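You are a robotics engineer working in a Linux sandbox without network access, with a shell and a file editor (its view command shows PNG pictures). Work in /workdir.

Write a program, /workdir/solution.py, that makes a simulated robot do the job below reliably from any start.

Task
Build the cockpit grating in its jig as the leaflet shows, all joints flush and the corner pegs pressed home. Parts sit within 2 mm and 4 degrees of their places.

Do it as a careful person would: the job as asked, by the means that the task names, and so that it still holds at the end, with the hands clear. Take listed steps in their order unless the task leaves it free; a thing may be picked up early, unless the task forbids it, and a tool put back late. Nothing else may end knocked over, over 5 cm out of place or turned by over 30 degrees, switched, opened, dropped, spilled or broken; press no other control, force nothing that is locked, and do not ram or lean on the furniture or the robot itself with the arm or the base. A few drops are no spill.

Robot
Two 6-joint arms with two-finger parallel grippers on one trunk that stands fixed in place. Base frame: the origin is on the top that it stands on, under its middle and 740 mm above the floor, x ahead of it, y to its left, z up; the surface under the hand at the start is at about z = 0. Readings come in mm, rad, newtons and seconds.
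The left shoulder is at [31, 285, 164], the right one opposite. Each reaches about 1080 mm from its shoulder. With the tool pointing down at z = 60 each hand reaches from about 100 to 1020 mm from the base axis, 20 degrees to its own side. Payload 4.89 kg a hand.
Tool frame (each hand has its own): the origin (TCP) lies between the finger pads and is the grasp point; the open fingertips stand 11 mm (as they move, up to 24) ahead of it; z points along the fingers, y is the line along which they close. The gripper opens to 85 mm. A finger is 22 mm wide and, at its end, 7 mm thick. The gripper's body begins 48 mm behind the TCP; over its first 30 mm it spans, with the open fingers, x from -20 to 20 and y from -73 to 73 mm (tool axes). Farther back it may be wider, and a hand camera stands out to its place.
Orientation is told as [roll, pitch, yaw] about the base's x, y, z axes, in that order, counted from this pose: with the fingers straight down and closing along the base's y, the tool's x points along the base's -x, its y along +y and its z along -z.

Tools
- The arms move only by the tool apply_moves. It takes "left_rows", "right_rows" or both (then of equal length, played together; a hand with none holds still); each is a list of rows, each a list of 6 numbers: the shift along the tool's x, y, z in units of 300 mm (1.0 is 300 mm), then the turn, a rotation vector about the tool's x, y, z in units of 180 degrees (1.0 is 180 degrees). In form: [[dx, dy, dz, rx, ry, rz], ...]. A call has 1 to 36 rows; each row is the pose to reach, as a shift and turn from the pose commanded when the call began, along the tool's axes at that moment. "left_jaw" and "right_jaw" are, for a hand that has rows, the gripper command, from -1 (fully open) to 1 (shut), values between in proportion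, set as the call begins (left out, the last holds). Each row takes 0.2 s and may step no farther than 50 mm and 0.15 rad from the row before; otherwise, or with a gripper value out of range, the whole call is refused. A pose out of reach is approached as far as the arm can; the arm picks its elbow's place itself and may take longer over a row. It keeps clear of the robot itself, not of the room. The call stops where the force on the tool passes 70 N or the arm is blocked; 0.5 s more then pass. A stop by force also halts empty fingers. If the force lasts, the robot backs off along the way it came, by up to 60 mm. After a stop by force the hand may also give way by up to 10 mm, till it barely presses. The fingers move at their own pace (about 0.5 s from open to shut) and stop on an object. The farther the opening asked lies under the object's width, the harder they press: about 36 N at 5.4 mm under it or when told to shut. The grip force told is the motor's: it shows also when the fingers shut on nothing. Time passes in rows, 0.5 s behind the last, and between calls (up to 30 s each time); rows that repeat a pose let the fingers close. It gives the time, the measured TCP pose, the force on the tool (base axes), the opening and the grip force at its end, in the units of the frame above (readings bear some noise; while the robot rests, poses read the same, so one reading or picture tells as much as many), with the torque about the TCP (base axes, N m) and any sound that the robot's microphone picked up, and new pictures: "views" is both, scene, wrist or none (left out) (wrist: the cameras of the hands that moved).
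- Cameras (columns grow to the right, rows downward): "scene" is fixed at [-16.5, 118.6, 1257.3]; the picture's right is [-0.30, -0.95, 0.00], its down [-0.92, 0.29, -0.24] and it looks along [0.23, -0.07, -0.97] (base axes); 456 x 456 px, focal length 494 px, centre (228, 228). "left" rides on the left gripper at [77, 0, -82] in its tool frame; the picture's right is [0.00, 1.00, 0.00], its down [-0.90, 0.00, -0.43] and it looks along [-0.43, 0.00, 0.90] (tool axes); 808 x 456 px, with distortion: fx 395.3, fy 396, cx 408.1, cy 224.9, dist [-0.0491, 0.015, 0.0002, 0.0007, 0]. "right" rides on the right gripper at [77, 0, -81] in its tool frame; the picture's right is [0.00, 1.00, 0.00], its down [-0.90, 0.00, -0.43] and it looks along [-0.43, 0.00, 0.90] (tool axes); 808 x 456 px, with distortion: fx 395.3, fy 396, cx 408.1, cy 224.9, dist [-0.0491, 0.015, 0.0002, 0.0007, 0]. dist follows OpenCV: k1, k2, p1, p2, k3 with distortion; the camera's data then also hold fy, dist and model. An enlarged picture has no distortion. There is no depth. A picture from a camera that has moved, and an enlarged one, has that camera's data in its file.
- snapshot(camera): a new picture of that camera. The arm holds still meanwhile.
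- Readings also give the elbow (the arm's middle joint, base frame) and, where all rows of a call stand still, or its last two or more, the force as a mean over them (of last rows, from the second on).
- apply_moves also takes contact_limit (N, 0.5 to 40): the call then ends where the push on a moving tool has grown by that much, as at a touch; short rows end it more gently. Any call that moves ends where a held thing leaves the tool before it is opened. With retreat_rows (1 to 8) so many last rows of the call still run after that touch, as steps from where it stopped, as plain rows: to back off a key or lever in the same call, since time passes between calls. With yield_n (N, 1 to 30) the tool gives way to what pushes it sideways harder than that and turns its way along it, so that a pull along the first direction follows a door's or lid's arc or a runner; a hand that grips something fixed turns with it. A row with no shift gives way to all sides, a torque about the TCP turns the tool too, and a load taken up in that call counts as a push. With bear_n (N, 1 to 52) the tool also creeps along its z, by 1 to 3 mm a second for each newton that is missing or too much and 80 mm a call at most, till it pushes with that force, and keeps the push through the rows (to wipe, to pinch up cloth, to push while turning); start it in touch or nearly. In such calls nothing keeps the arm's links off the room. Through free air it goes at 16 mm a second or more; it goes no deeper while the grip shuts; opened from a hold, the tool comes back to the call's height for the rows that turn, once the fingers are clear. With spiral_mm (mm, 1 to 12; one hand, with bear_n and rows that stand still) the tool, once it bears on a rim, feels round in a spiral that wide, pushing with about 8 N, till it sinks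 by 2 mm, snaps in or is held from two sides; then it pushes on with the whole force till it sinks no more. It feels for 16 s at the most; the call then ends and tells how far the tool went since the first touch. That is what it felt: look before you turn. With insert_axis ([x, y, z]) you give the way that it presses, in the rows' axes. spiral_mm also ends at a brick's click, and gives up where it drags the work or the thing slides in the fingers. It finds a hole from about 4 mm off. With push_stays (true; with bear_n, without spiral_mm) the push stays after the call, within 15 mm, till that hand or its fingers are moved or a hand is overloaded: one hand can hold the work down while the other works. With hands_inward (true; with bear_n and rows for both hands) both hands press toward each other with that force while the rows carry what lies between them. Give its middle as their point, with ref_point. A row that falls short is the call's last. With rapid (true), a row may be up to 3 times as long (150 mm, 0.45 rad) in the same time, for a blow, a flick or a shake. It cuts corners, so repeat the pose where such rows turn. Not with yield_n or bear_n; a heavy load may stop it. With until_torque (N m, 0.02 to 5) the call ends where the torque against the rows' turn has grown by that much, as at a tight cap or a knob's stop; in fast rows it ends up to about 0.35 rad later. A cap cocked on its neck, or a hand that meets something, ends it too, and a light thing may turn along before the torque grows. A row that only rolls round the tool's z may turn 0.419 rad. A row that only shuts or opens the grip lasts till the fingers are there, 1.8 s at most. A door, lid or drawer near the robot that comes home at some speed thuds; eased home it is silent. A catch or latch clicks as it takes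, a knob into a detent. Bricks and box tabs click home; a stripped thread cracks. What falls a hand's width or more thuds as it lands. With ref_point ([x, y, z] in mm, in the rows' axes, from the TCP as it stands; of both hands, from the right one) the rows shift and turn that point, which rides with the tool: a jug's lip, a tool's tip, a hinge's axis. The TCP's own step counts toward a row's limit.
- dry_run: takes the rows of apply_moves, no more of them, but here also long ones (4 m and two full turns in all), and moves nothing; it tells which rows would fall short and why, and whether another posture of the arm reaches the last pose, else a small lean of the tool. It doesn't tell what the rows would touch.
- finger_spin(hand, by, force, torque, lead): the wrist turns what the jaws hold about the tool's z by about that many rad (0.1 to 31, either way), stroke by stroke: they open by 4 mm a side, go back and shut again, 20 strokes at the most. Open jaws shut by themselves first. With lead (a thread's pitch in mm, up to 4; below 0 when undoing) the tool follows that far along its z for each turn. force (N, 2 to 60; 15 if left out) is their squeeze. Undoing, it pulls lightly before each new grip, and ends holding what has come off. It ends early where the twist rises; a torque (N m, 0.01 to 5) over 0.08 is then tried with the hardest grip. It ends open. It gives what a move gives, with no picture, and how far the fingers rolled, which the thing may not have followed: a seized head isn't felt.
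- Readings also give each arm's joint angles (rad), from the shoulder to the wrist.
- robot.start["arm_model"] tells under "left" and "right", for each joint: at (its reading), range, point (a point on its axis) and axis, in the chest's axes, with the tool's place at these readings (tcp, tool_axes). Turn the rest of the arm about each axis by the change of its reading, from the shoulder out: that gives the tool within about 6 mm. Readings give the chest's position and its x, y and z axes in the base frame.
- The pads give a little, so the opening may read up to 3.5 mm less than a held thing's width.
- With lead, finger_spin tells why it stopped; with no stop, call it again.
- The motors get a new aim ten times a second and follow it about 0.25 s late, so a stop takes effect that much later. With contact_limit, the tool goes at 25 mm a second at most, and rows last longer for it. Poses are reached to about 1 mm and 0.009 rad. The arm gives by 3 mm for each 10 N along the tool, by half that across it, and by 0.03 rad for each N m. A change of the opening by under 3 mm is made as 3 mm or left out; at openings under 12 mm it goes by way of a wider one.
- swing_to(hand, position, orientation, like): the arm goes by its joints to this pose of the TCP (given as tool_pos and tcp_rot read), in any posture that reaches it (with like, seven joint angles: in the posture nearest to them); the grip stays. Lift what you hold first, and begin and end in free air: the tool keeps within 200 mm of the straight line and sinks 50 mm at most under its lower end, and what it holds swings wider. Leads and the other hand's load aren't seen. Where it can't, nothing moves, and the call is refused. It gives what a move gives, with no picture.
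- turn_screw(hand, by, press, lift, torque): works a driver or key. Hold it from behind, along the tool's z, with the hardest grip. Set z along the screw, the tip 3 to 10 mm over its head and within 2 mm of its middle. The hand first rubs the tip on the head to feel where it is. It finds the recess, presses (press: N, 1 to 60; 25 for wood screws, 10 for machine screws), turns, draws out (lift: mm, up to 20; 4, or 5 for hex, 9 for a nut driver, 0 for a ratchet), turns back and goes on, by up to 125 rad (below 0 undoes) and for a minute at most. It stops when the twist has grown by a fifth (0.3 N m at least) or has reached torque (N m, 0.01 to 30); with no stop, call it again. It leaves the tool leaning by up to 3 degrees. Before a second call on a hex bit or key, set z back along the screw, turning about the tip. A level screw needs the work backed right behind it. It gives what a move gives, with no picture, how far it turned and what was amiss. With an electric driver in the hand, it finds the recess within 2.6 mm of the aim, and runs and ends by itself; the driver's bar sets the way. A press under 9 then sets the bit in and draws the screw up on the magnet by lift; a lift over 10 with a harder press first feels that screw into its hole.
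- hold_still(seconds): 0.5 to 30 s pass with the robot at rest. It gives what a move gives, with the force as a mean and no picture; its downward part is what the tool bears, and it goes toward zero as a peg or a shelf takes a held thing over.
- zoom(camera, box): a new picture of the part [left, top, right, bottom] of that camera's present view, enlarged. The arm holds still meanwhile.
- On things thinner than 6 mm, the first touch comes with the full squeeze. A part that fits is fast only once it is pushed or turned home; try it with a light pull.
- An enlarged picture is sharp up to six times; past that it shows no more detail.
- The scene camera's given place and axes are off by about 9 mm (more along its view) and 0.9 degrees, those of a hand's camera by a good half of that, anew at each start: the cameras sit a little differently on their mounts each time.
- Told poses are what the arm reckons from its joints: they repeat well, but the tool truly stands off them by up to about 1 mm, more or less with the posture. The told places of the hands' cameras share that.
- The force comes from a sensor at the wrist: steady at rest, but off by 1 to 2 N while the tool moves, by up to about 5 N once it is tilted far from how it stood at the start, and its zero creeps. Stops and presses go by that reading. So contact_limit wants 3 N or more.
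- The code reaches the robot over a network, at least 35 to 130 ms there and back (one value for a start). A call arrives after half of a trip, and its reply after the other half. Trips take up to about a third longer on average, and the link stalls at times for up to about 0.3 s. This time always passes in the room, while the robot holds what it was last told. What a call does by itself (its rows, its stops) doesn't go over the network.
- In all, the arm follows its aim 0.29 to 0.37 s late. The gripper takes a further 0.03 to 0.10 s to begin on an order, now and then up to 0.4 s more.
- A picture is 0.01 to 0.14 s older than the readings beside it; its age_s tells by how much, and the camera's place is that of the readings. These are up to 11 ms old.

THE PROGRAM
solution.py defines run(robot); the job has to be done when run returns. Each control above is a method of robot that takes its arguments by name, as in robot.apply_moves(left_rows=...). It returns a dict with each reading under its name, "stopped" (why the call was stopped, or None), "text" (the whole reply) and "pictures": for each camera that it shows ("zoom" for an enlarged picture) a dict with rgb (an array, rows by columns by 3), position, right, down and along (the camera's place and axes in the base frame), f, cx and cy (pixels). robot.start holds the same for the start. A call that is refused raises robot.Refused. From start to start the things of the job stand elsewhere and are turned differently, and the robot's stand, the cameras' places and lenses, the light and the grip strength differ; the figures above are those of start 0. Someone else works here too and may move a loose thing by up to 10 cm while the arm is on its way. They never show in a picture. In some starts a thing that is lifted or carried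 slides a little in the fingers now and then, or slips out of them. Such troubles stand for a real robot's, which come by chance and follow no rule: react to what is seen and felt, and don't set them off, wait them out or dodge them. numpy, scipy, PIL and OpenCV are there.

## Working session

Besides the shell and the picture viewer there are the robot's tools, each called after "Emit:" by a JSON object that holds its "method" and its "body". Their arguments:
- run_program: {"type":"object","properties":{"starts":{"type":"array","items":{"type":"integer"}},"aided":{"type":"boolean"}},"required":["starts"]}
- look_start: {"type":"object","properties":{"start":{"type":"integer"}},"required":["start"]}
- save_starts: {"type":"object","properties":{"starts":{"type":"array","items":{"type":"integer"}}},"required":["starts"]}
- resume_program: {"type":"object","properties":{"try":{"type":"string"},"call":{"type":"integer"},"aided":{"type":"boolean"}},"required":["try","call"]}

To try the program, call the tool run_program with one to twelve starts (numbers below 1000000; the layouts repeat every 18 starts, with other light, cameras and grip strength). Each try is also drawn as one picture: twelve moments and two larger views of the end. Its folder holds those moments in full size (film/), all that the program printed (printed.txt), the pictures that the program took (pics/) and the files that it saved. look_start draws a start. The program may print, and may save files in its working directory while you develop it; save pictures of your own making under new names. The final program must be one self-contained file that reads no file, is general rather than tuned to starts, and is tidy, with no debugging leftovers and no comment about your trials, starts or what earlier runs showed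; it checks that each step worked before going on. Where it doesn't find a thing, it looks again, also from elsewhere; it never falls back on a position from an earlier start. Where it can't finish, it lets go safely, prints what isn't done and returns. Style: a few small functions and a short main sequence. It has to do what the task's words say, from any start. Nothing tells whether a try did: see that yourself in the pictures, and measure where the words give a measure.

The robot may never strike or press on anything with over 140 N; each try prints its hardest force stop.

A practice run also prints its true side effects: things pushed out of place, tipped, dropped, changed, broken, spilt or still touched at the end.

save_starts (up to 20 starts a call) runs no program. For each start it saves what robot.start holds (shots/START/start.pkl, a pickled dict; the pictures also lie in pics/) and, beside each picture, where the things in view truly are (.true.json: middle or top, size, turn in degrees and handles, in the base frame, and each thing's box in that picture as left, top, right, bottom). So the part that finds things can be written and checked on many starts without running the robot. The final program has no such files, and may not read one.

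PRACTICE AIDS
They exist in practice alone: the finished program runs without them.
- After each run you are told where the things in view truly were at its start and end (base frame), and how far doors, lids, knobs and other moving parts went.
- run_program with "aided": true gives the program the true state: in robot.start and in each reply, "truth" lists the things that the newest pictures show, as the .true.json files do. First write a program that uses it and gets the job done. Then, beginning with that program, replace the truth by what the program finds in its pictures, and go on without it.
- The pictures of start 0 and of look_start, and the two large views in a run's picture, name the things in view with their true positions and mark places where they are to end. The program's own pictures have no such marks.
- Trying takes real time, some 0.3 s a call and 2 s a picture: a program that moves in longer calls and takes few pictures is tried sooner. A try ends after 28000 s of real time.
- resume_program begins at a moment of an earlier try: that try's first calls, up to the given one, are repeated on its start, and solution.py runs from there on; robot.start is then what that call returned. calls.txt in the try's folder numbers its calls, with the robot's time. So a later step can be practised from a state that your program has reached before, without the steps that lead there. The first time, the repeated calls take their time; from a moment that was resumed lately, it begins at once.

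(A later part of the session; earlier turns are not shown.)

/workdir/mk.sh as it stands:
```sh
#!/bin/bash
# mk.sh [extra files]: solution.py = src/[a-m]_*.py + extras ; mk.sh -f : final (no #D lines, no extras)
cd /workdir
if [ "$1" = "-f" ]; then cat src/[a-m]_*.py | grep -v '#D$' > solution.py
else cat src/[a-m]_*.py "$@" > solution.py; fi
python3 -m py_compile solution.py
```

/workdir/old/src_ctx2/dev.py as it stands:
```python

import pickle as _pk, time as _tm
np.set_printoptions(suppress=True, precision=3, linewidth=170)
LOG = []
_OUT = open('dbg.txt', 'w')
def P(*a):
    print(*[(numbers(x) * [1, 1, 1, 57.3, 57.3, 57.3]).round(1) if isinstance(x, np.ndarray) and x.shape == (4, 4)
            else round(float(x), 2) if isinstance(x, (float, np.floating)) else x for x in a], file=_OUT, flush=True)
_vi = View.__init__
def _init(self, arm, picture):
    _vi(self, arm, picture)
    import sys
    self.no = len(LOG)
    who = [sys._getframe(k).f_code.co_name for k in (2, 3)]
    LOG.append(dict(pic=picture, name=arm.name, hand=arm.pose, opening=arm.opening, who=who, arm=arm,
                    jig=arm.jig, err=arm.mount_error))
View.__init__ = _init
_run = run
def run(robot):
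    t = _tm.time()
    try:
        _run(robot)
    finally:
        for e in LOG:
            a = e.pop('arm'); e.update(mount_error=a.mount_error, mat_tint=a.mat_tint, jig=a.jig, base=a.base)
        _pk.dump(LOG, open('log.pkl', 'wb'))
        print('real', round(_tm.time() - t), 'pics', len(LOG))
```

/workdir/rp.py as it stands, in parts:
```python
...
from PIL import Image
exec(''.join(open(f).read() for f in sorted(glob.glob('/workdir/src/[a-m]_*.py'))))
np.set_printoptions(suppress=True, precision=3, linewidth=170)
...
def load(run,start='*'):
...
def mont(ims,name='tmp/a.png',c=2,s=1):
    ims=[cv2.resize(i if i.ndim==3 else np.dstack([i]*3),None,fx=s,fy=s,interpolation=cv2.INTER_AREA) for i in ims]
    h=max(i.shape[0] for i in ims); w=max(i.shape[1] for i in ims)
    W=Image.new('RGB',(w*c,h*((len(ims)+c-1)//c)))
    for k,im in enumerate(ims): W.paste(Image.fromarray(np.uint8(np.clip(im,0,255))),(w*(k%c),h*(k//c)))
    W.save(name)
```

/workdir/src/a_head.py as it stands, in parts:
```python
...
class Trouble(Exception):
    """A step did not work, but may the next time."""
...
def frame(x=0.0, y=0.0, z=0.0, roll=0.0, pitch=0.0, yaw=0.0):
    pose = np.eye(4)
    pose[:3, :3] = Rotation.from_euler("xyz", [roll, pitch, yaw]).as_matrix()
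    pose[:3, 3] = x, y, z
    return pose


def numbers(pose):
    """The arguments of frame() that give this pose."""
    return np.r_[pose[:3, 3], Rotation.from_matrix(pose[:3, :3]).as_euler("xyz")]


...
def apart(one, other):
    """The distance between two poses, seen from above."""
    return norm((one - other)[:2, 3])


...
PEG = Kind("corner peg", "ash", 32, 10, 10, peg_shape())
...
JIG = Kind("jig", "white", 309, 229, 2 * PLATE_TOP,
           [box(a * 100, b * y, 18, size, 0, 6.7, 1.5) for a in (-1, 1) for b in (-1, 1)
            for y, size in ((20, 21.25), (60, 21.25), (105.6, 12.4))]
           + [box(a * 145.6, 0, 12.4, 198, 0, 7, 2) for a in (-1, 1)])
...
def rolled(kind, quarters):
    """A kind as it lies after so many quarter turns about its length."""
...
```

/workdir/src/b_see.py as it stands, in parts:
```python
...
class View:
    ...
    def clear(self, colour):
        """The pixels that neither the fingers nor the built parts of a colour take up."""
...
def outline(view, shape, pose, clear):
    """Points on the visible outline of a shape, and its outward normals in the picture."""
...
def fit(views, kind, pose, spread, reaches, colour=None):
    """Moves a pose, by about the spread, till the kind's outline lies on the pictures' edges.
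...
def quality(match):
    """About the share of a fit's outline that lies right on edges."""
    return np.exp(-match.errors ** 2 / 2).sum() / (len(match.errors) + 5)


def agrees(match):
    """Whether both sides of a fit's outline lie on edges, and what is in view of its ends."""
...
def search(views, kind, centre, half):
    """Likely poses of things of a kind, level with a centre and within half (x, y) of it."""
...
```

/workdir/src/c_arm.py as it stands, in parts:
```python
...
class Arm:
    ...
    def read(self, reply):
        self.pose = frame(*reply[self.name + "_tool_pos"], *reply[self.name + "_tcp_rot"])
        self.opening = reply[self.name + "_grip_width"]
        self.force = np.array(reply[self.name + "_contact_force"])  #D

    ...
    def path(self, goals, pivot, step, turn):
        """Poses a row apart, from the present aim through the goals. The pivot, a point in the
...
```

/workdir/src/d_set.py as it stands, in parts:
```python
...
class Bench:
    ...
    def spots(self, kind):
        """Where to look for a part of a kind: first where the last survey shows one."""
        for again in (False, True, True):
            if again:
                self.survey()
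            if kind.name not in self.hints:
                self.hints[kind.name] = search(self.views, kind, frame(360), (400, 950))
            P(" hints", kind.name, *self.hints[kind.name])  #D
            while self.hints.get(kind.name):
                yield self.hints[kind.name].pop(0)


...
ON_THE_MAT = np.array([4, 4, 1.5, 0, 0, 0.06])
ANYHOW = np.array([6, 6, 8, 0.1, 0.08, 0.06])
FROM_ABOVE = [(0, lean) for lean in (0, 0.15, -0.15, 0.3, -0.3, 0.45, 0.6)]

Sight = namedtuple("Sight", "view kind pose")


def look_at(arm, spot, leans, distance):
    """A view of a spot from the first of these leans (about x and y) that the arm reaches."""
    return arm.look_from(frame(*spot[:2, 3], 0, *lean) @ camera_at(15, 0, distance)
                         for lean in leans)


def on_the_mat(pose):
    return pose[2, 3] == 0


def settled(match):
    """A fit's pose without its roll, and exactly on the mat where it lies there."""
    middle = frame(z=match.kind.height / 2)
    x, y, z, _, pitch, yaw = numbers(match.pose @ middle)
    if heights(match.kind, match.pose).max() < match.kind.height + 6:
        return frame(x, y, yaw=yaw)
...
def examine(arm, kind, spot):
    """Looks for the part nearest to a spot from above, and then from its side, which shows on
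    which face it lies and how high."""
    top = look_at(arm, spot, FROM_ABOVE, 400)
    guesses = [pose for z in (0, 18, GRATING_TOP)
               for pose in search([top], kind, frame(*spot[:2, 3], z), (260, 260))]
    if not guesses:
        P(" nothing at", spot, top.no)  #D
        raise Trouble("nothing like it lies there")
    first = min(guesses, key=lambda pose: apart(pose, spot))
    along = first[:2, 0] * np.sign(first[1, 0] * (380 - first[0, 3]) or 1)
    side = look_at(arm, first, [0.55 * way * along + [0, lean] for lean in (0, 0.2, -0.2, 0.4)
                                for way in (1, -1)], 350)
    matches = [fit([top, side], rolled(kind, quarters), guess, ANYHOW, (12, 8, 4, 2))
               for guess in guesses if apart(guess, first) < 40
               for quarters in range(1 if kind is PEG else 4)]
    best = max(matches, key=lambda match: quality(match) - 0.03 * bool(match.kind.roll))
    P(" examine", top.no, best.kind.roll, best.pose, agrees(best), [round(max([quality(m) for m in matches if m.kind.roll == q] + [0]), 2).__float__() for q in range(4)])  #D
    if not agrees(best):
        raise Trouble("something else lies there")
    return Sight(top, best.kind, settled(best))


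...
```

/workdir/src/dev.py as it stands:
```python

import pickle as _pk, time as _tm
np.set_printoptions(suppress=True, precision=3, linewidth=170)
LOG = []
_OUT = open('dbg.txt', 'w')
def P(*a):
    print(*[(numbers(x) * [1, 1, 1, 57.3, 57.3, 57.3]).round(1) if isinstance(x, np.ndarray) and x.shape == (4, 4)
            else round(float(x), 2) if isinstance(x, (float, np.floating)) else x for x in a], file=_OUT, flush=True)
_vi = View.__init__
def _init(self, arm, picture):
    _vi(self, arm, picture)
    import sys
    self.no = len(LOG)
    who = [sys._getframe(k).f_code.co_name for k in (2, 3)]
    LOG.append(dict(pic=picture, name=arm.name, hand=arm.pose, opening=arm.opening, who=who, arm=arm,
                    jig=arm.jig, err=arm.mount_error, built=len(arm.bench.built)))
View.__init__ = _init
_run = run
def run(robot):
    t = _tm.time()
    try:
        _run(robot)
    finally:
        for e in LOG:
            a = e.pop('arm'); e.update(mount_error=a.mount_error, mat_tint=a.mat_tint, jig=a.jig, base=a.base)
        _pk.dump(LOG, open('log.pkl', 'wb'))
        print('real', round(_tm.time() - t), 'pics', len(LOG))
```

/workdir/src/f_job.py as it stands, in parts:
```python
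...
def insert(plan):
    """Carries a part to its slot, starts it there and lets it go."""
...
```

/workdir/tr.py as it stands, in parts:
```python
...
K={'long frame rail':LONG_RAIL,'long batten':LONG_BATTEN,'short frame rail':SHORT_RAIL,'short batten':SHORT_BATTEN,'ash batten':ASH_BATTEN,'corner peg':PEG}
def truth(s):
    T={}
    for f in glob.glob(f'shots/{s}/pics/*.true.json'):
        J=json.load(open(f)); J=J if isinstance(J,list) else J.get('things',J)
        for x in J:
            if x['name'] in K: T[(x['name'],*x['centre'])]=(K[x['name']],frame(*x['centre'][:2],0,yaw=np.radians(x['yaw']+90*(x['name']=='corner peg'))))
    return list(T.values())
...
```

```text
4 3.5 2 [('long batten', 3, 'miss', [], 'false', [(3, [691.0, -875.0]), (4, [666.0, -867.0])]), ('short frame rail', 2, 'miss', [], 'false', [(1, [417.0, 66.0]), (3, [302.0, 44.0]), (4, [411.0, 221.0])]), ('short batten', 3, 'miss', [], 'false', [(3, [471.0, 286.0]), (4, [687.0, -859.0]), (5, [365.0, 276.0]), (6, [301.0, 140.0]), (7, [775.0, -938.0]), (8, [264.0, 333.0]), (9, [408.0, 351.0]), (10, [767.0, -957.0])]), ('ash batten', 2, 'miss', [], 'false', [(2, [667.0, 260.0]), (3, [681.0, 417.0]), (4, [725.0, -644.0]), (5, [93.0, -940.0]), (6, [757.0, 698.0]), (7, [14.0, 723.0]), (8, [57.0, 699.0]), (9, [704.0, -949.0]), (10, [751.0, -767.0]), (11, [74.0, -908.0]), (12, [781.0, -797.0]), (13, [699.0, 416.0]), (14, [104.0, -904.0]), (15, [781.0, 590.0]), (16, [795.0, 690.0]), (17, [588.0, -949.0]), (18, [222.0, -949.0]), (19, [507.0, -951.0]), (20, [736.0, -950.0]), (21, [298.0, -949.0]), (22, [805.0, 629.0]), (23, [420.0, -949.0]), (24, [374.0, -949.0]), (25, [795.0, 669.0]), (26, [331.0, -949.0]), (27, [456.0, -949.0]), (28, [265.0, -951.0]), (29, [663.0, 420.0]), (30, [683.0, -960.0]), (31, [501.0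, -430.0]), (32, [61.0, -958.0]), (33, [483.0, -430.0]), (34, [541.0, -955.0]), (35, [785.0, 742.0]), (36, [456.0, -431.0]), (37, [704.0, -579.0])]), ('corner peg', 4, 'miss', [], 'false', [(0, [704.0, -942.0]), (2, [676.0, 345.0]), (3, [753.0, -771.0]), (7, [684.0, -913.0]), (8, [754.0, -240.0]), (9, [756.0, -363.0]), (10, [367.0, -452.0]), (11, [676.0, 363.0]), (12, [673.0, -912.0]), (13, [484.0, -429.0]), (14, [484.0, -448.0]), (15, [96.0, -406.0]), (16, [384.0, -446.0]), (17, [327.0, -459.0]), (18, [483.0, -357.0]), (19, [503.0, -507.0]), (20, [67.0, -406.0]), (21, [182.0, -540.0]), (22, [283.0, -547.0]), (24, [744.0, -721.0]), (25, [235.0, -484.0]), (26, [397.0, -443.0]), (27, [298.0, -464.0]), (28, [752.0, 355.0]), (29, [233.0, -543.0]), (30, [260.0, -475.0]), (31, [714.0, -577.0]), (32, [160.0, -531.0]), (33, [493.0, -516.0]), (34, [689.0, 448.0]), (35, [756.0, -946.0]), (36, [341.0, -458.0]), (37, [477.0, -511.0]), (38, [278.0, -473.0]), (39, [200.0, -540.0]), (40, [675.0, -217.0]), (41, [61.0, -938.0]), (42, [753.0, -223.0]), (43, [499.0, -466.0]), (44, [324.0, -549.0]), (45, [649.0, -196.0]), (46, [657.0, -79.0]), (47, [667.0, -52.0]), (48, [266.0, -548.0]), (49, [225.0, -948.0]), (50, [57.0, 728.0]), (51, [56.0, 615.0]), (52, [59.0, -910.0]), (53, [755.0, 615.0]), (54, [672.0, 230.0]), (55, [757.0, 727.0]), (56, [758.0, -205.0]), (57, [687.0, 501.0]), (58, [690.0, -929.0]), (59, [762.0, 340.0]), (60, [711.0, -553.0]), (61, [181.0, -948.0]), (62, [505.0, -449.0]), (63, [477.0, -394.0]), (64, [581.0, -948.0]), (65, [747.0, -369.0]), (66, [344.0, -554.0]), (67, [118.0, -417.0])])]
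5 3.9 4 [('long frame rail', 2, 'miss', [], 'false', [(2, [250.0, 206.0])]), ('long batten', 3, 'miss', [], 'false', [(3, [336.0, -291.0]), (4, [324.0, -208.0]), (5, [313.0, 573.0])]), ('short batten', 3, 'miss', [], 'false', [(2, [350.0, 486.0]), (3, [415.0, 564.0]), (4, [335.0, 630.0]), (6, [207.0, -77.0]), (7, [401.0, -216.0]), (8, [517.0, 566.0]), (9, [682.0, -699.0]), (10, [458.0, 511.0])]), ('ash batten', 2, 'miss', [], 'false', [(2, [719.0, 985.0]), (3, [679.0, 566.0]), (4, [780.0, 963.0]), (5, [716.0, -324.0]), (6, [685.0, -913.0]), (7, [16.0, 930.0]), (8, [724.0, -938.0]), (9, [753.0, -477.0]), (10, [33.0, 902.0]), (11, [751.0, -955.0]), (12, [23.0, 950.0]), (13, [733.0, 972.0]), (14, [100.0, -731.0]), (15, [698.0, 985.0]), (16, [57.0, 395.0]), (17, [721.0, 856.0]), (18, [757.0, -699.0]), (19, [757.0, 967.0]), (20, [794.0, -552.0]), (21, [60.0, -645.0]), (22, [661.0, 884.0]), (23, [591.0, 948.0]), (24, [666.0, -964.0]), (25, [723.0, -958.0]), (26, [240.0, 945.0]), (27, [687.0, -968.0]), (28, [768.0, -462.0]), (29, [793.0, -589.0]), (30, [775.0, -653.0]), (31, [742.0, 862.0]), (32, [786.0, -485.0]), (33, [458.0, 948.0]), (34, [47.0, 410.0]), (35, [652.0, -989.0]), (36, [407.0, 947.0]), (37, [533.0, 949.0]), (38, [716.0, -978.0]), (39, [783.0, -707.0]), (40, [142.0, 952.0]), (41, [742.0, -986.0]), (42, [798.0, -668.0]), (43, [351.0, 948.0]), (44, [805.0, -490.0]), (45, [756.0, 73.0]), (46, [501.0, 947.0]), (47, [33.0, -405.0]), (48, [500.0, -136.0]), (49, [633.0, 950.0]), (50, [785.0, -530.0]), (51, [686.0, -871.0]), (52, [806.0, -359.0]), (53, [763.0, -585.0]), (54, [482.0, -148.0])]), ('corner peg', 3, 'miss', [], 'false', [(0, [480.0, -72.0]), (1, [413.0, -249.0]), (2, [691.0, 752.0]), (3, [480.0, -210.0]), (5, [670.0, 91.0]), (6, [233.0, -367.0]), (7, [489.0,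 -57.0]), (10, [747.0, -609.0]), (11, [134.0, 415.0]), (12, [746.0, 698.0]), (13, [480.0, -188.0]), (14, [680.0, 116.0]), (15, [757.0, 70.0]), (16, [479.0, -115.0]), (17, [742.0, 661.0]), (18, [481.0, -135.0]), (19, [755.0, -438.0]), (20, [483.0, -170.0]), (21, [130.0, 433.0]), (22, [723.0, -615.0]), (23, [414.0, -160.0]), (24, [744.0, 934.0]), (25, [720.0, -364.0]), (26, [319.0, -249.0]), (27, [323.0, -147.0]), (28, [694.0, 942.0]), (29, [365.0, -158.0]), (30, [124.0, -425.0]), (31, [279.0, -252.0]), (32, [389.0, -156.0]), (33, [387.0, -252.0]), (34, [753.0, 711.0]), (35, [62.0, -416.0]), (36, [282.0, -146.0]), (37, [755.0, 940.0]), (38, [243.0, -145.0]), (39, [754.0, -939.0]), (40, [673.0, 920.0]), (41, [669.0, 942.0]), (42, [709.0, -258.0]), (43, [637.0, 242.0]), (44, [246.0, -250.0]), (45, [727.0, 922.0]), (46, [114.0, 415.0]), (47, [750.0, -921.0]), (49, [759.0, 93.0]), (50, [59.0, 937.0]), (51, [657.0, 913.0]), (52, [729.0, -903.0]), (53, [734.0, -364.0]), (54, [642.0, -22.0]), (55, [424.0, -258.0]), (56, [646.0, 281.0]), (57, [757.0, -449.0]), (58, [758.0, -476.0]), (59, [154.0, 947.0]), (60, [57.0, -620.0]), (61, [641.0, -947.0]), (62, [57.0, 916.0]), (63, [753.0, 304.0]), (64, [57.0, -727.0]), (65, [686.0, 653.0]), (66, [746.0, 916.0]), (67, [218.0, -358.0]), (68, [737.0, 711.0]), (69, [681.0, 537.0]), (70, [62.0, 435.0]), (71, [57.0, 16.0]), (72, [134.0, 443.0]), (73, [720.0, -298.0]), (74, [77.0, -460.0]), (75, [753.0, -728.0]), (76, [492.0, -222.0]), (77, [682.0, 929.0]), (78, [75.0, 419.0]), (79, [715.0, 911.0])])]
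6 3.7 3 [('short batten', 3, 'miss', [], 'false', [(0, [264.0, 298.0]), (1, [298.0, 450.0]), (5, [317.0, 258.0]), (6, [678.0, 760.0]), (7, [151.0, 772.0]), (8, [723.0, 761.0]), (9, [366.0, 276.0])]), ('ash batten', 2, 'miss', [], 'false', [(1, [543.0, -807.0]), (3, [689.0, -872.0]), (4, [667.0, 354.0]), (5, [488.0, -325.0]), (6, [714.0, -784.0]), (7, [629.0, -861.0]), (8, [791.0, -755.0]), (9, [592.0, -824.0]), (10, [53.0, -895.0]), (11, [65.0, 738.0]), (12, [662.0, -877.0]), (13, [764.0, -769.0]), (14, [763.0, -726.0]), (15, [608.0, -847.0]), (16, [122.0, 770.0]), (17, [784.0, -680.0]), (18, [88.0, 705.0]), (19, [794.0, 679.0]), (20, [726.0, -406.0]), (21, [33.0, 411.0]), (22, [13.0, 790.0]), (23, [83.0, -918.0]), (24, [34.0, 762.0]), (25, [759.0, -655.0]), (26, [114.0, -808.0]), (27, [759.0, 755.0]), (28, [613.0, 766.0]), (29, [29.0, 834.0]), (30, [674.0, -778.0]), (31, [743.0, -779.0]), (32, [794.0, 757.0]), (33, [25.0, 815.0]), (34, [701.0, -847.0]), (35, [797.0, 722.0]), (36, [739.0, -898.0]), (37, [728.0, -547.0]), (38, [217.0, -892.0]), (39, [179.0, -890.0]), (40, [504.0, -370.0]), (41, [716.0, 761.0]), (42, [234.0, -341.0]), (43, [236.0, -364.0])]), ('corner peg', 3, 'miss', [], 'false', [(0, [683.0, 538.0]), (2, [454.0, -417.0]), (3, [671.0, 349.0]), (5, [736.0, 445.0]), (6, [688.0, 604.0]), (7, [96.0, -306.0]), (9, [503.0, -418.0]), (10, [74.0, 461.0]), (11, [674.0, 525.0]), (12, [441.0, -419.0]), (13, [477.0, -324.0]), (14, [485.0, -415.0]), (15, [758.0, 433.0]), (16, [676.0, 430.0]), (17, [752.0, -669.0]), (18, [431.0, -426.0]), (19, [748.0, 492.0]), (20, [487.0, -353.0]), (21, [618.0, -2.0]), (22, [745.0, -629.0]), (23, [363.0, -374.0]), (24, [392.0, -379.0]), (25, [484.0, -337.0]), (26, [612.0, -32.0]), (27, [80.0, 448.0]), (28, [343.0, -422.0]), (29, [670.0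, -841.0]), (30, [266.0, -360.0]), (31, [485.0, -399.0]), (32, [347.0, -374.0]), (33, [763.0, 487.0]), (34, [67.0, -406.0]), (35, [575.0, -815.0]), (36, [321.0, -372.0]), (37, [119.0, 416.0]), (38, [632.0, -156.0]), (39, [729.0, 641.0]), (40, [380.0, -424.0]), (41, [481.0, -374.0]), (42, [678.0, 412.0]), (43, [284.0, -416.0]), (44, [425.0, -389.0]), (45, [76.0, 380.0]), (46, [633.0, -175.0]), (47, [594.0, 104.0]), (48, [743.0, 641.0]), (49, [247.0, -355.0]), (50, [357.0, -421.0]), (51, [378.0, -377.0]), (52, [266.0, -415.0]), (53, [68.0, 396.0]), (54, [756.0, 748.0]), (55, [707.0, -452.0]), (56, [330.0, -421.0]), (57, [675.0, 365.0]), (58, [613.0, -816.0]), (59, [670.0, 828.0]), (60, [756.0, 713.0]), (61, [64.0, 824.0]), (62, [759.0, 510.0]), (63, [53.0, -813.0]), (64, [62.0, 717.0]), (65, [587.0, 71.0]), (66, [714.0, -755.0]), (67, [51.0, -915.0]), (68, [285.0, -363.0]), (69, [411.0, -424.0]), (70, [740.0, 481.0]), (71, [743.0, 759.0]), (72, [742.0, 623.0]), (73, [754.0, -743.0]), (74, [757.0, 629.0]), (75, [628.0, -809.0]), (76, [483.0, -305.0]), (77, [753.0, -916.0]), (78, [668.0, 331.0]), (79, [591.0, -804.0]), (80, [740.0, -756.0]), (81, [595.0, -31.0]), (82, [490.0, -261.0]), (83, [94.0, -415.0])])]
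```

```bash
cd /workdir && cat > tmp/t1.py <<'E'
import sys; sys.path.insert(0,'/workdir')
from tr import *
import time
def rate(V,kind,guess):
    near = sorted(V, key=lambda v: apart(v.camera, guess))[:3]
    view = max(near, key=lambda v: len(outline(v, kind.shape, guess, v.clear(kind.colour))[0]))
    m=fit([view], kind, guess, ON_THE_MAT, (6, 4, 2))
    return m
for run,s in [(17,0),(9,14)]+[(20,k) for k in range(1,7)]:
    V=load(run,s)[:8]; T=truth(s); out=[]
    t=time.time()
    for k in K.values():
        g=search(V,k,frame(360),(330,800)); tt=[p for kk,p in T if kk is k]
        M=[rate(V,k,q) for q in g]
        tr_=[(round(float(quality(m)),2),'' if agrees(m) else '!') for m,q in zip(M,g) if any(apart(p,q)<25 for p in tt)]
        fa=sorted([(round(float(quality(m)),2),'A' if agrees(m) else '') for m,q in zip(M,g) if not any(apart(p,q)<25 for p in tt)])[::-1]
        f=lambda L:' '.join(f'{a}{b}' for a,b in L)
        out.append(f'{k.name[:7]} {f(tr_)} / {len(fa)}: {f(fa[:2])}')
    print(s,round(time.time()-t,1),' | '.join(out).replace('0.','.'))
V=load(20,4); mont([v.rgb for v in V[:8]],c=3,s=0.5)
E
python3 tmp/t1.py
```

```text
0 4.4 long fr .93 .88 / 0:  | long ba .94 .92 / 7: .94A .6 | short f .88 .89 / 0:  | short b .85 .83 .94 / 7: .61 .61 | ash bat .95 .92 / 28: .58 .47 | corner  .76 .8 .79 .78 / 41: .49 .38A
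14 3.9 long fr .68 .85 / 0:  | long ba .9 .83 .86 / 1: .43 | short f .88 .88 / 1: .15 | short b .86 .82 .9 / 6: .75 .33 | ash bat .89 .94 / 26: .52 .39 | corner  .76 .82 .78 .77 / 41: .63 .52
1 3.4 long fr .93 .94 / 0:  | long ba .94 .9 .94 / 4: .66 .61 | short f .87 .9 / 2: .47 .45 | short b .86 .89 .89 / 6: .6 .56 | ash bat .95 .94 / 7: .54 .45 | corner  .78 .8 .8 .79 / 51: .47A .46
2 4.1 long fr .93 .86 / 0:  | long ba .94 .84 .94 / 9: .69 .45 | short f .95 .83 / 1: .51 | short b .91 .86 .93 / 6: .76 .5 | ash bat .89 .93 / 23: .45 .42 | corner  .7 .83 .78 .78 .18! .13! / 43: .47 .44
3 3.6 long fr .93 .86 / 0:  | long ba .94 .9 .93 / 5: .05 .04 | short f .92 .46! / 0:  | short b .03! .93 .95 / 6: .8 .57 | ash bat .82 .92 / 7: .6 .4 | corner  .82 .54! .8 .81 / 47: .51 .41A
4 3.5 long fr .91 .93 / 0:  | long ba .94 .84 .85 / 5: .4 .09 | short f .94 .9 / 3: .9A .23 | short b .93 .92 .88 / 5: .75 .64 | ash bat .93 .88 / 8: .72A .64 | corner  .78 .72 .78 .79 .14! / 42: .65 .46
5 3.8 long fr .93 .89 / 1: .65 | long ba .94 .88 .92 / 7: .68 .48 | short f .25! .89 / 0:  | short b .0! .84 .91 / 8: .86 .8 | ash bat .88 .87 / 8: .53 .45 | corner  .8 .77 .79 .14! / 48: .79A .69A
6 4.6 long fr .9 .94 / 0:  | long ba .91 .95 .86 / 3: .42 .41 | short f .89 .9 / 0:  | short b .89 .84 .91 / 4: .68 .43 | ash bat .92 .89 / 33: .44 .42 | corner  .78 .83 .8 / 67: .71 .59
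```

View /workdir/tmp/a.png

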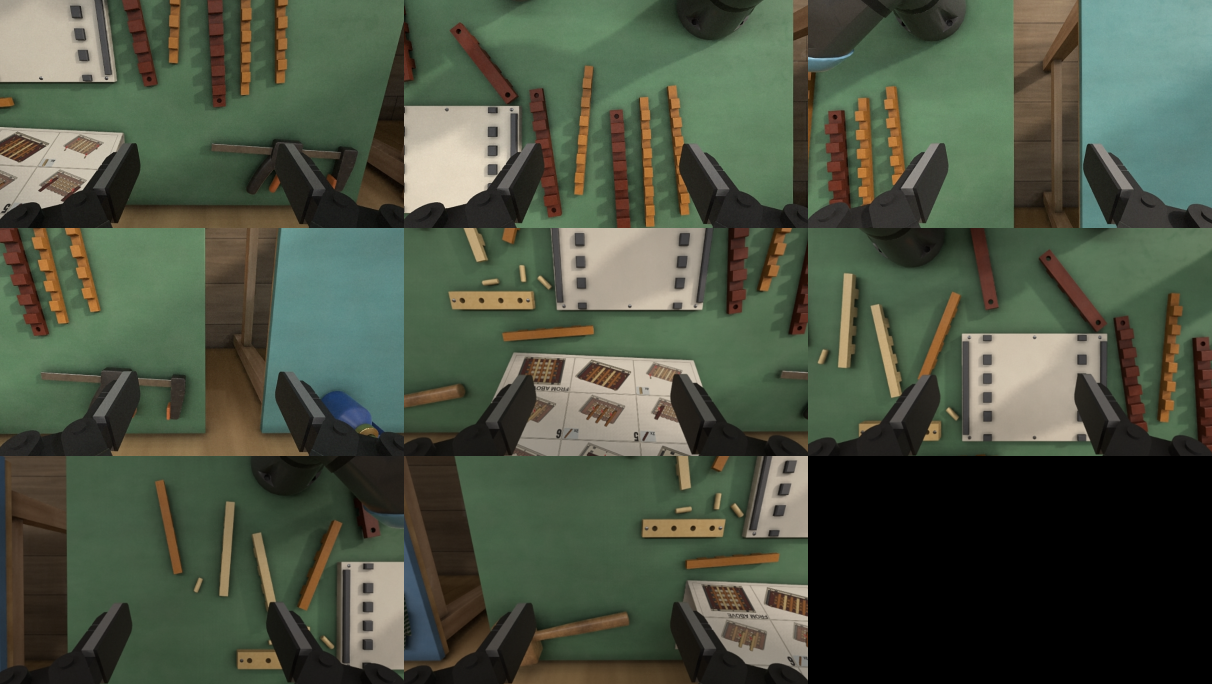

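```bash
cd /workdir && python3 - <<'E'
s=open('src/b_see.py').read()
s+='''

ANYHOW = np.array([6, 6, 8, 0.1, 0.08, 0.06])


def identify(views, kind, guess):
    """The best fit of a part near a guess, on whichever of its faces it lies."""
    matches = [fit(views, rolled(kind, quarters), guess, ANYHOW, (12, 8, 4, 2))
               for quarters in range(1 if kind in (PEG, JIG) else 4)]
    return max(matches, key=lambda match: quality(match) - 0.03 * bool(match.kind.roll))


def likely(views, kind):
    """The few poses on the whole bench at which a thing of a kind most likely lies."""
    def rating(guess):
        nearest = sorted(views, key=lambda view: apart(view.camera, guess))[:3]
        return max(quality(identify([view], kind, guess)) for view in nearest)

    guesses = search(views, kind, frame(360), (330, 850))
    return (guesses if kind is JIG else sorted(guesses, key=rating, reverse=True))[:6]
'''
s=s.replace("range(1 if kind in (PEG, JIG) else 4)","range(1 if kind is PEG else 4)")
open('src/b_see.py','w').write(s)
s=open('src/d_set.py').read()
s=s.replace("search(self.views, kind, frame(360), (400, 950))","likely(self.views, kind)")
s=s.replace("ANYHOW = np.array([6, 6, 8, 0.1, 0.08, 0.06])\n","")
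s=s.replace('''P(" hints", kind.name, *self.hints[kind.name])''','''P(" hints", kind.name, *[h[:2, 3].round() for h in self.hints[kind.name]])''')
a=s.index('    if not guesses:'); b=s.index('    along = first')
s=s[:a]+'''    first = next((guess for guess in sorted(guesses, key=lambda pose: apart(pose, spot))
                  if quality(identify([top], kind, guess)) > 0.6), None)
    if first is None:
        P(" nothing at", spot, top.no)  #D
        raise Trouble("nothing like it lies there")
'''+s[b:]
a=s.index('    matches = [fit('); b=s.index('    if not agrees(best)')
s=s[:a]+'''    best = max((identify([top, side], kind, guess) for guess in guesses if apart(guess, first) < 40),
               key=quality)
    P(" examine", top.no, best.kind.roll, best.pose, quality(best), agrees(best))  #D
'''+s[b:]
open('src/d_set.py','w').write(s)
E
cat > tmp/t1.py <<'E'
import sys; sys.path.insert(0,'/workdir')
from tr import *
import time
for run,s in [(17,0),(9,14)]+[(20,k) for k in range(1,7)]:
    V=load(run,s)[:8]; T=truth(s); out=[]
    for k in K.values():
        t=time.time()
        g=likely(V,k); tt=[p for kk,p in T if kk is k]
        out.append(f'{k.name[:7]} {len(tt)}:'+''.join('T' if any(apart(p,q)<25 for p in tt) else '.' for q in g)+f' {time.time()-t:.0f}s')
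    print(s,' | '.join(out), numbers(likely(V,JIG)[0]).round(1)[[0,1,5]])
E
python3 tmp/t1.py
```

```text
0 long fr 2:TT 1s | long ba 2:.TT... 2s | short f 2:TT 1s | short b 3:T.T.T. 3s | ash bat 2:TT.... 5s | corner  4:TTTT.. 3s [393.   50.   -1.6]
14 long fr 2:TT 1s | long ba 3:TTT. 1s | short f 2:TT. 1s | short b 3:TT.T.. 2s | ash bat 2:TT.... 5s | corner  4:TTTT.. 3s [395.   50.   -1.6]
1 long fr 2:TT 1s | long ba 3:TTT... 2s | short f 2:T..T 1s | short b 3:.TTT.. 2s | ash bat 2:TT.... 2s | corner  4:TTTT.. 3s [394.   98.   -1.6]
2 long fr 2:TT 1s | long ba 3:TTT... 2s | short f 2:TT. 1s | short b 3:TTT... 2s | ash bat 2:TT.... 6s | corner  4:TTTT.. 3s [393.   50.   -1.6]
3 long fr 2:TT 1s | long ba 3:TTT... 2s | short f 2:TT 1s | short b 3:TTT... 2s | ash bat 2:TT.... 2s | corner  4:TTTT.. 3s [396.  252.   -1.6]
4 long fr 2:TT 1s | long ba 3:TTT... 2s | short f 2:TT... 1s | short b 3:.TT.T. 2s | ash bat 2:TT.... 2s | corner  4:TTTT.. 3s [ 394.  -146.    -1.6]
5 long fr 2:TT. 1s | long ba 3:TTT... 2s | short f 2:TT 1s | short b 3:TT.T.. 2s | ash bat 2:TT.... 2s | corner  3:.TTT.. 3s [404.  149.   -1.6]
6 long fr 2:TT 1s | long ba 3:TTT... 2s | short f 2:TT 1s | short b 3:TTT... 2s | ash bat 2:TT.... 7s | corner  3:TT.T.. 3s [394.  -48.   -1.6]
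```

```bash
cd /workdir && ./mk.sh src/dev.py
```

```text
(no output)
```

Emit:
{"method": "run_program", "body": {"starts": [1,2,3,4,5,6]}}

```text
start 1: the program ran to its end; ended at 818 s after 633 calls; force stops 0; side effects: none; picture: runs/023_start1/film.png
truly, at the start (base frame, mm): long frame rail middle [349.0, 318.0, 10.0], turned 174.0 degrees; long frame rail middle [434.0, 381.0, 10.0], turned 179.0 degrees; long batten middle [391.0, 459.0, 10.0], turned 4.0 degrees; long batten middle [400.0, 590.0, 10.0], turned 173.0 degrees; long batten middle [407.0, 512.0, 10.0], turned 3.0 degrees; short frame rail middle [236.0, 94.0, 10.0], turned -100.0 degrees; short frame rail middle [374.0, -83.0, 10.0], turned 8.0 degrees; short batten middle [270.0, -162.0, 10.0], turned 2.0 degrees; ash batten middle [330.0, -203.0, 10.0], turned 0.0 degrees; short batten middle [353.0, -253.0, 10.0], turned 0.0 degrees; ash batten middle [287.0, -293.0, 10.0], turned -1.0 degrees; short batten middle [468.0, -423.0, 10.0], turned 82.0 degrees; corner peg middle [138.0, -84.0, 5.0], turned 86.0 degrees; corner peg middle [601.0, -254.0, 5.0], turned 27.0 degrees; corner peg middle [386.0, -402.0, 5.0], turned 106.0 degrees; corner peg middle [573.0, -193.0, 5.0], turned -50.0 degrees
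truly, at the end (base frame, mm): long frame rail middle [480.0, 100.0, 25.0], turned 90.0 degrees; long frame rail middle [310.0, 100.0, 25.0], turned 90.0 degrees; long batten middle [395.0, 100.0, 25.0], turned -90.0 degrees; long batten middle [435.0, 100.0, 25.0], turned 90.0 degrees; long batten middle [355.0, 100.0, 25.0], turned 90.0 degrees; short frame rail middle [395.0, 225.0, 25.0], turned -180.0 degrees; short frame rail middle [395.0, -25.0, 25.0], turned 0.0 degrees; short batten middle [395.0, 100.0, 25.0], turned 0.0 degrees; ash batten middle [395.0, 140.0, 25.0], turned 0.0 degrees; short batten middle [395.0, 180.0, 25.0], turned 0.0 degrees; ash batten middle [395.0, 60.0, 25.0], turned 0.0 degrees; short batten middle [395.0, 20.0, 25.0], turned 0.0 degrees; corner peg middle [138.0, -84.0, 5.0], turned 86.0 degrees; corner peg middle [601.0, -254.0, 5.0], turned 27.0 degrees; corner peg middle [386.0, -402.0, 5.0], turned 106.0 degrees; corner peg middle [573.0, -193.0, 5.0], turned -50.0 degrees
long batten: it does not go into its place
short batten: it is no longer where it was seen
corner peg: neither arm reaches it
corner peg: neither arm reaches it
corner peg: neither arm reaches it
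corner peg: neither arm reaches it
corner peg: neither arm reaches it
corner peg: neither arm reaches it
corner peg: neither arm reaches it
corner peg: neither arm reaches it
corner peg: neither arm reaches it
corner peg: neither arm reaches it
corner peg: neither arm reaches it
corner peg: neither arm reaches it
Stopped, as the corner peg can't be set in its place. Not built in: corner peg, corner peg, corner peg, corner peg.
real 330 pics 99

start 2: the program ran to its end; ended at 1006 s after 744 calls; force stops 0; side effects: none; picture: runs/023_start2/film.png
truly, at the start (base frame, mm): long frame rail middle [361.0, 269.0, 10.0], turned 0.0 degrees; long frame rail middle [374.0, 340.0, 10.0], turned -3.0 degrees; long batten middle [382.0, 551.0, 10.0], turned 2.0 degrees; long batten middle [451.0, 408.0, 10.0], turned 6.0 degrees; long batten middle [321.0, 469.0, 10.0], turned -6.0 degrees; short frame rail middle [165.0, 201.0, 10.0], turned -93.0 degrees; short frame rail middle [607.0, -232.0, 10.0], turned -96.0 degrees; short batten middle [307.0, -200.0, 10.0], turned 3.0 degrees; ash batten middle [252.0, -275.0, 10.0], turned -2.0 degrees; short batten middle [194.0, -131.0, 10.0], turned 3.0 degrees; ash batten middle [331.0, -346.0, 10.0], turned -3.0 degrees; short batten middle [318.0, -394.0, 10.0], turned 2.0 degrees; corner peg middle [532.0, -113.0, 5.0], turned -120.0 degrees; corner peg middle [409.0, -305.0, 5.0], turned -81.0 degrees; corner peg middle [405.0, -148.0, 5.0], turned 114.0 degrees; corner peg middle [182.0, -329.0, 5.0], turned -174.0 degrees
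truly, at the end (base frame, mm): long frame rail middle [310.0, 50.0, 25.0], turned -90.0 degrees; long frame rail middle [480.0, 50.0, 25.0], turned -90.0 degrees; long batten middle [355.0, 50.0, 25.0], turned -90.0 degrees; long batten middle [395.0, 50.0, 25.0], turned 90.0 degrees; long batten middle [435.0, 50.0, 25.0], turned -90.0 degrees; short frame rail middle [395.0, -75.0, 25.0], turned 180.0 degrees; short frame rail middle [395.0, 175.0, 25.0], turned 0.0 degrees; short batten middle [395.0, 130.0, 25.0], turned 0.0 degrees; ash batten middle [395.0, 10.0, 25.0], turned 0.0 degrees; short batten middle [395.0, -30.0, 25.0], turned 0.0 degrees; ash batten middle [395.0, 90.0, 25.0], turned 0.0 degrees; short batten middle [395.0, 50.0, 25.0], turned -180.0 degrees; corner peg middle [532.0, -113.0, 5.0], turned -120.0 degrees; corner peg middle [309.0, 175.0, 33.0], turned -93.0 degrees; corner peg middle [182.0, -329.0, 5.0], turned -174.0 degrees; bar clamp middle [720.0, 580.0, 15.0], turned 86.0 degrees
long frame rail: it does not go into its place
long batten: it does not go into its place
corner peg: neither arm reaches it
corner peg: neither arm reaches it
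corner peg: neither arm reaches it
corner peg: neither arm reaches it
corner peg: neither arm reaches it
corner peg: neither arm reaches it
corner peg: neither arm reaches it
corner peg: neither arm reaches it
corner peg: neither arm reaches it
corner peg: neither arm reaches it
corner peg: neither arm reaches it
corner peg: neither arm reaches it
Stopped, as the corner peg can't be set in its place. Not built in: corner peg, corner peg.
real 404 pics 108

start 3: the program ran to its end; ended at 975 s after 649 calls; force stops 0; side effects: none; picture: runs/023_start3/film.png
truly, at the start (base frame, mm): long frame rail middle [310.0, 446.0, 10.0], turned 9.0 degrees; long frame rail middle [275.0, 527.0, 10.0], turned -1.0 degrees; long batten middle [392.0, 577.0, 10.0], turned -3.0 degrees; long batten middle [394.0, 634.0, 10.0], turned -3.0 degrees; long batten middle [257.0, 777.0, 10.0], turned -4.0 degrees; short frame rail middle [168.0, 237.0, 10.0], turned 77.0 degrees; short frame rail middle [351.0, 49.0, 10.0], turned -4.0 degrees; short batten middle [352.0, -46.0, 10.0], turned 4.0 degrees; ash batten middle [179.0, -197.0, 10.0], turned 6.0 degrees; short batten middle [257.0, -97.0, 10.0], turned -173.0 degrees; ash batten middle [264.0, -150.0, 10.0], turned 0.0 degrees; short batten middle [476.0, -209.0, 10.0], turned 170.0 degrees; corner peg middle [425.0, -100.0, 5.0], turned -101.0 degrees; corner peg middle [505.0, -155.0, 5.0], turned -72.0 degrees; corner peg middle [213.0, 83.0, 5.0], turned -137.0 degrees; corner peg middle [559.0, -153.0, 5.0], turned -80.0 degrees
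truly, at the end (base frame, mm): long frame rail middle [480.0, 250.0, 25.0], turned -90.0 degrees; long frame rail middle [310.0, 250.0, 25.0], turned -90.0 degrees; long batten middle [395.0, 250.0, 25.0], turned -90.0 degrees; long batten middle [355.0, 250.0, 25.0], turned -90.0 degrees; long batten middle [435.0, 250.0, 25.0], turned -90.0 degrees; short frame rail middle [395.0, 125.0, 25.0], turned 0.0 degrees; short frame rail middle [395.0, 375.0, 25.0], turned 0.0 degrees; short batten middle [352.0, -46.0, 10.0], turned 4.0 degrees; ash batten middle [179.0, -197.0, 10.0], turned 6.0 degrees; short batten middle [257.0, -97.0, 10.0], turned -173.0 degrees; ash batten middle [264.0, -150.0, 10.0], turned 0.0 degrees; short batten middle [396.0, 486.0, 9.0], turned 179.0 degrees; corner peg middle [425.0, -100.0, 5.0], turned -101.0 degrees; corner peg middle [505.0, -155.0, 5.0], turned -72.0 degrees; corner peg middle [213.0, 83.0, 5.0], turned -137.0 degrees; corner peg middle [559.0, -153.0, 5.0], turned -80.0 degrees
long batten: the left arm was held up: stopped in row 6 (left hand): the held thing left the tool; the commanded pose is now the measured one
short frame rail: the fingers find no room beside it
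short batten: the right arm was held up: stopped in row 5 (right hand): the held thing left the tool; the commanded pose is now the measured one
Stopped, as the short batten can't be set in its place. Not built in: short batten, short batten, short batten, ash batten, ash batten, corner peg, corner peg, corner peg, corner peg.
real 356 pics 129

start 4: the program ran to its end; ended at 606 s after 435 calls; force stops 0; side effects: none; picture: runs/023_start4/film.png
truly, at the start (base frame, mm): long frame rail middle [381.0, 59.0, 10.0], turned 9.0 degrees; long frame rail middle [427.0, 222.0, 10.0], turned 4.0 degrees; long batten middle [332.0, 143.0, 10.0], turned -5.0 degrees; long batten middle [374.0, 347.0, 10.0], turned 6.0 degrees; long batten middle [400.0, 279.0, 10.0], turned 3.0 degrees; short frame rail middle [190.0, -69.0, 10.0], turned -142.0 degrees; short frame rail middle [130.0, -258.0, 10.0], turned -170.0 degrees; short batten middle [287.0, -352.0, 10.0], turned -22.0 degrees; ash batten middle [317.0, -465.0, 10.0], turned 12.0 degrees; short batten middle [561.0, -327.0, 10.0], turned 95.0 degrees; ash batten middle [253.0, -549.0, 10.0], turned -4.0 degrees; short batten middle [207.0, -671.0, 10.0], turned 11.0 degrees; corner peg middle [455.0, -328.0, 5.0], turned 135.0 degrees; corner peg middle [454.0, -440.0, 5.0], turned 12.0 degrees; corner peg middle [437.0, -372.0, 5.0], turned -93.0 degrees; corner peg middle [330.0, -610.0, 5.0], turned 67.0 degrees
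truly, at the end (base frame, mm): long frame rail middle [310.0, -150.0, 25.0], turned 90.0 degrees; long frame rail middle [480.0, -150.0, 25.0], turned 90.0 degrees; long batten middle [435.0, -150.0, 25.0], turned -90.0 degrees; long batten middle [395.0, -150.0, 25.0], turned 90.0 degrees; long batten middle [355.0, -150.0, 25.0], turned 90.0 degrees; short frame rail middle [394.0, -24.0, 25.0], turned -180.0 degrees; short frame rail middle [130.0, -258.0, 10.0], turned -170.0 degrees; short batten middle [287.0, -352.0, 10.0], turned -22.0 degrees; ash batten middle [317.0, -465.0, 10.0], turned 12.0 degrees; short batten middle [561.0, -327.0, 10.0], turned 95.0 degrees; ash batten middle [253.0, -549.0, 10.0], turned -4.0 degrees; short batten middle [207.0, -671.0, 10.0], turned 11.0 degrees; corner peg middle [455.0, -328.0, 5.0], turned 135.0 degrees; corner peg middle [454.0, -440.0, 5.0], turned 12.0 degrees; corner peg middle [437.0, -372.0, 5.0], turned -93.0 degrees; corner peg middle [330.0, -610.0, 5.0], turned 67.0 degrees
long frame rail: it does not go into its place
short frame rail: neither arm reaches it
Stopped, as no further short frame rail is to be seen. Not built in: short frame rail, short batten, short batten, short batten, ash batten, ash batten, corner peg, corner peg, corner peg, corner peg.
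real 254 pics 90

start 5: the program ran to its end; ended at 449 s after 448 calls; force stops 0; side effects: none; picture: runs/023_start5/film.png
truly, at the start (base frame, mm): long frame rail middle [306.0, 325.0, 10.0], turned 178.0 degrees; long frame rail middle [293.0, 383.0, 10.0], turned 0.0 degrees; long batten middle [303.0, 469.0, 10.0], turned 11.0 degrees; long batten middle [443.0, 558.0, 10.0], turned -1.0 degrees; long batten middle [361.0, 632.0, 10.0], turned 14.0 degrees; short frame rail middle [239.0, 184.0, 10.0], turned 83.0 degrees; short frame rail middle [295.0, -32.0, 10.0], turned 5.0 degrees; short batten middle [308.0, -83.0, 10.0], turned -1.0 degrees; ash batten middle [332.0, -151.0, 10.0], turned -6.0 degrees; short batten middle [298.0, -205.0, 10.0], turned 3.0 degrees; ash batten middle [330.0, -247.0, 10.0], turned 0.0 degrees; short batten middle [356.0, -289.0, 10.0], turned 5.0 degrees; corner peg middle [566.0, -205.0, 5.0], turned -87.0 degrees; corner peg middle [565.0, 42.0, 5.0], turned -39.0 degrees; corner peg middle [455.0, -37.0, 5.0], turned -176.0 degrees; leaflet middle [701.0, 118.0, 133.0], turned -87.0 degrees
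truly, at the end (base frame, mm): long frame rail middle [306.0, 325.0, 10.0], turned 178.0 degrees; long frame rail middle [480.0, 150.0, 25.0], turned -90.0 degrees; long batten middle [303.0, 469.0, 10.0], turned 11.0 degrees; long batten middle [443.0, 558.0, 10.0], turned -1.0 degrees; long batten middle [361.0, 632.0, 10.0], turned 14.0 degrees; short frame rail middle [239.0, 184.0, 10.0], turned 83.0 degrees; short frame rail middle [295.0, -32.0, 10.0], turned 5.0 degrees; short batten middle [308.0, -83.0, 10.0], turned -1.0 degrees; ash batten middle [332.0, -151.0, 10.0], turned -6.0 degrees; short batten middle [298.0, -205.0, 10.0], turned 3.0 degrees; ash batten middle [330.0, -247.0, 10.0], turned 0.0 degrees; short batten middle [356.0, -289.0, 10.0], turned 5.0 degrees; corner peg middle [566.0, -205.0, 5.0], turned -87.0 degrees; corner peg middle [565.0, 42.0, 5.0], turned -39.0 degrees; corner peg middle [455.0, -37.0, 5.0], turned -176.0 degrees; corner peg middle [232.0, -365.0, 5.0], turned -160.0 degrees
long frame rail: the fingers find no room beside it
long frame rail: the fingers find no room beside it
long frame rail: the fingers find no room beside it
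long frame rail: the fingers find no room beside it
long frame rail: the fingers find no room beside it
long frame rail: the fingers find no room beside it
long frame rail: the fingers find no room beside it
long frame rail: the fingers find no room beside it
long frame rail: the fingers find no room beside it
long frame rail: the fingers find no room beside it
long frame rail: the fingers find no room beside it
long frame rail: the fingers find no room beside it
Stopped, as the long frame rail can't be set in its place. Not built in: long frame rail, long batten, long batten, long batten, short frame rail, short frame rail, short batten, short batten, short batten, ash batten, ash batten, corner peg, corner peg, corner peg, corner peg.
real 220 pics 56

start 6: the program ran to its end; ended at 1114 s after 733 calls; force stops 0; side effects: none; picture: runs/023_start6/film.png
truly, at the start (base frame, mm): long frame rail middle [377.0, 166.0, 10.0], turned -4.0 degrees; long frame rail middle [370.0, 218.0, 10.0], turned 0.0 degrees; long batten middle [353.0, 258.0, 10.0], turned 0.0 degrees; long batten middle [334.0, 442.0, 10.0], turned -7.0 degrees; long batten middle [229.0, 306.0, 10.0], turned -5.0 degrees; short frame rail middle [201.0, -105.0, 10.0], turned -73.0 degrees; short frame rail middle [309.0, -235.0, 10.0], turned -1.0 degrees; short batten middle [297.0, -300.0, 10.0], turned -4.0 degrees; ash batten middle [339.0, -368.0, 10.0], turned -8.0 degrees; short batten middle [488.0, -572.0, 10.0], turned -79.0 degrees; ash batten middle [357.0, -423.0, 10.0], turned -1.0 degrees; short batten middle [299.0, -491.0, 10.0], turned 172.0 degrees; corner peg middle [295.0, -562.0, 5.0], turned -30.0 degrees; corner peg middle [584.0,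 -324.0, 5.0], turned 74.0 degrees; corner peg middle [439.0, -232.0, 5.0], turned -126.0 degrees; leaflet middle [665.0, -31.0, 133.0], turned -85.0 degrees
truly, at the end (base frame, mm): long frame rail middle [310.0, -50.0, 25.0], turned -90.0 degrees; long frame rail middle [480.0, -50.0, 25.0], turned 90.0 degrees; long batten middle [355.0, -50.0, 25.0], turned -90.0 degrees; long batten middle [435.0, -50.0, 25.0], turned -90.0 degrees; long batten middle [395.0, -50.0, 25.0], turned 90.0 degrees; short frame rail middle [395.0, -175.0, 25.0], turned 0.0 degrees; short frame rail middle [395.0, 75.0, 25.0], turned 0.0 degrees; short batten middle [395.0, -50.0, 25.0], turned 0.0 degrees; ash batten middle [395.0, -10.0, 25.0], turned 0.0 degrees; short batten middle [395.0, 30.0, 25.0], turned 0.0 degrees; ash batten middle [395.0, -90.0, 25.0], turned 0.0 degrees; short batten middle [395.0, -130.0, 25.0], turned 0.0 degrees; corner peg middle [97.0, -305.0, 5.0], turned 87.0 degrees
corner peg: the fingers find no room beside it
corner peg: the fingers did not close on it
corner peg: the right arm was held up: out of reach
corner peg: the right arm was held up: out of reach
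Stopped, as no further corner peg is to be seen. Not built in: corner peg.
real 428 pics 139
```

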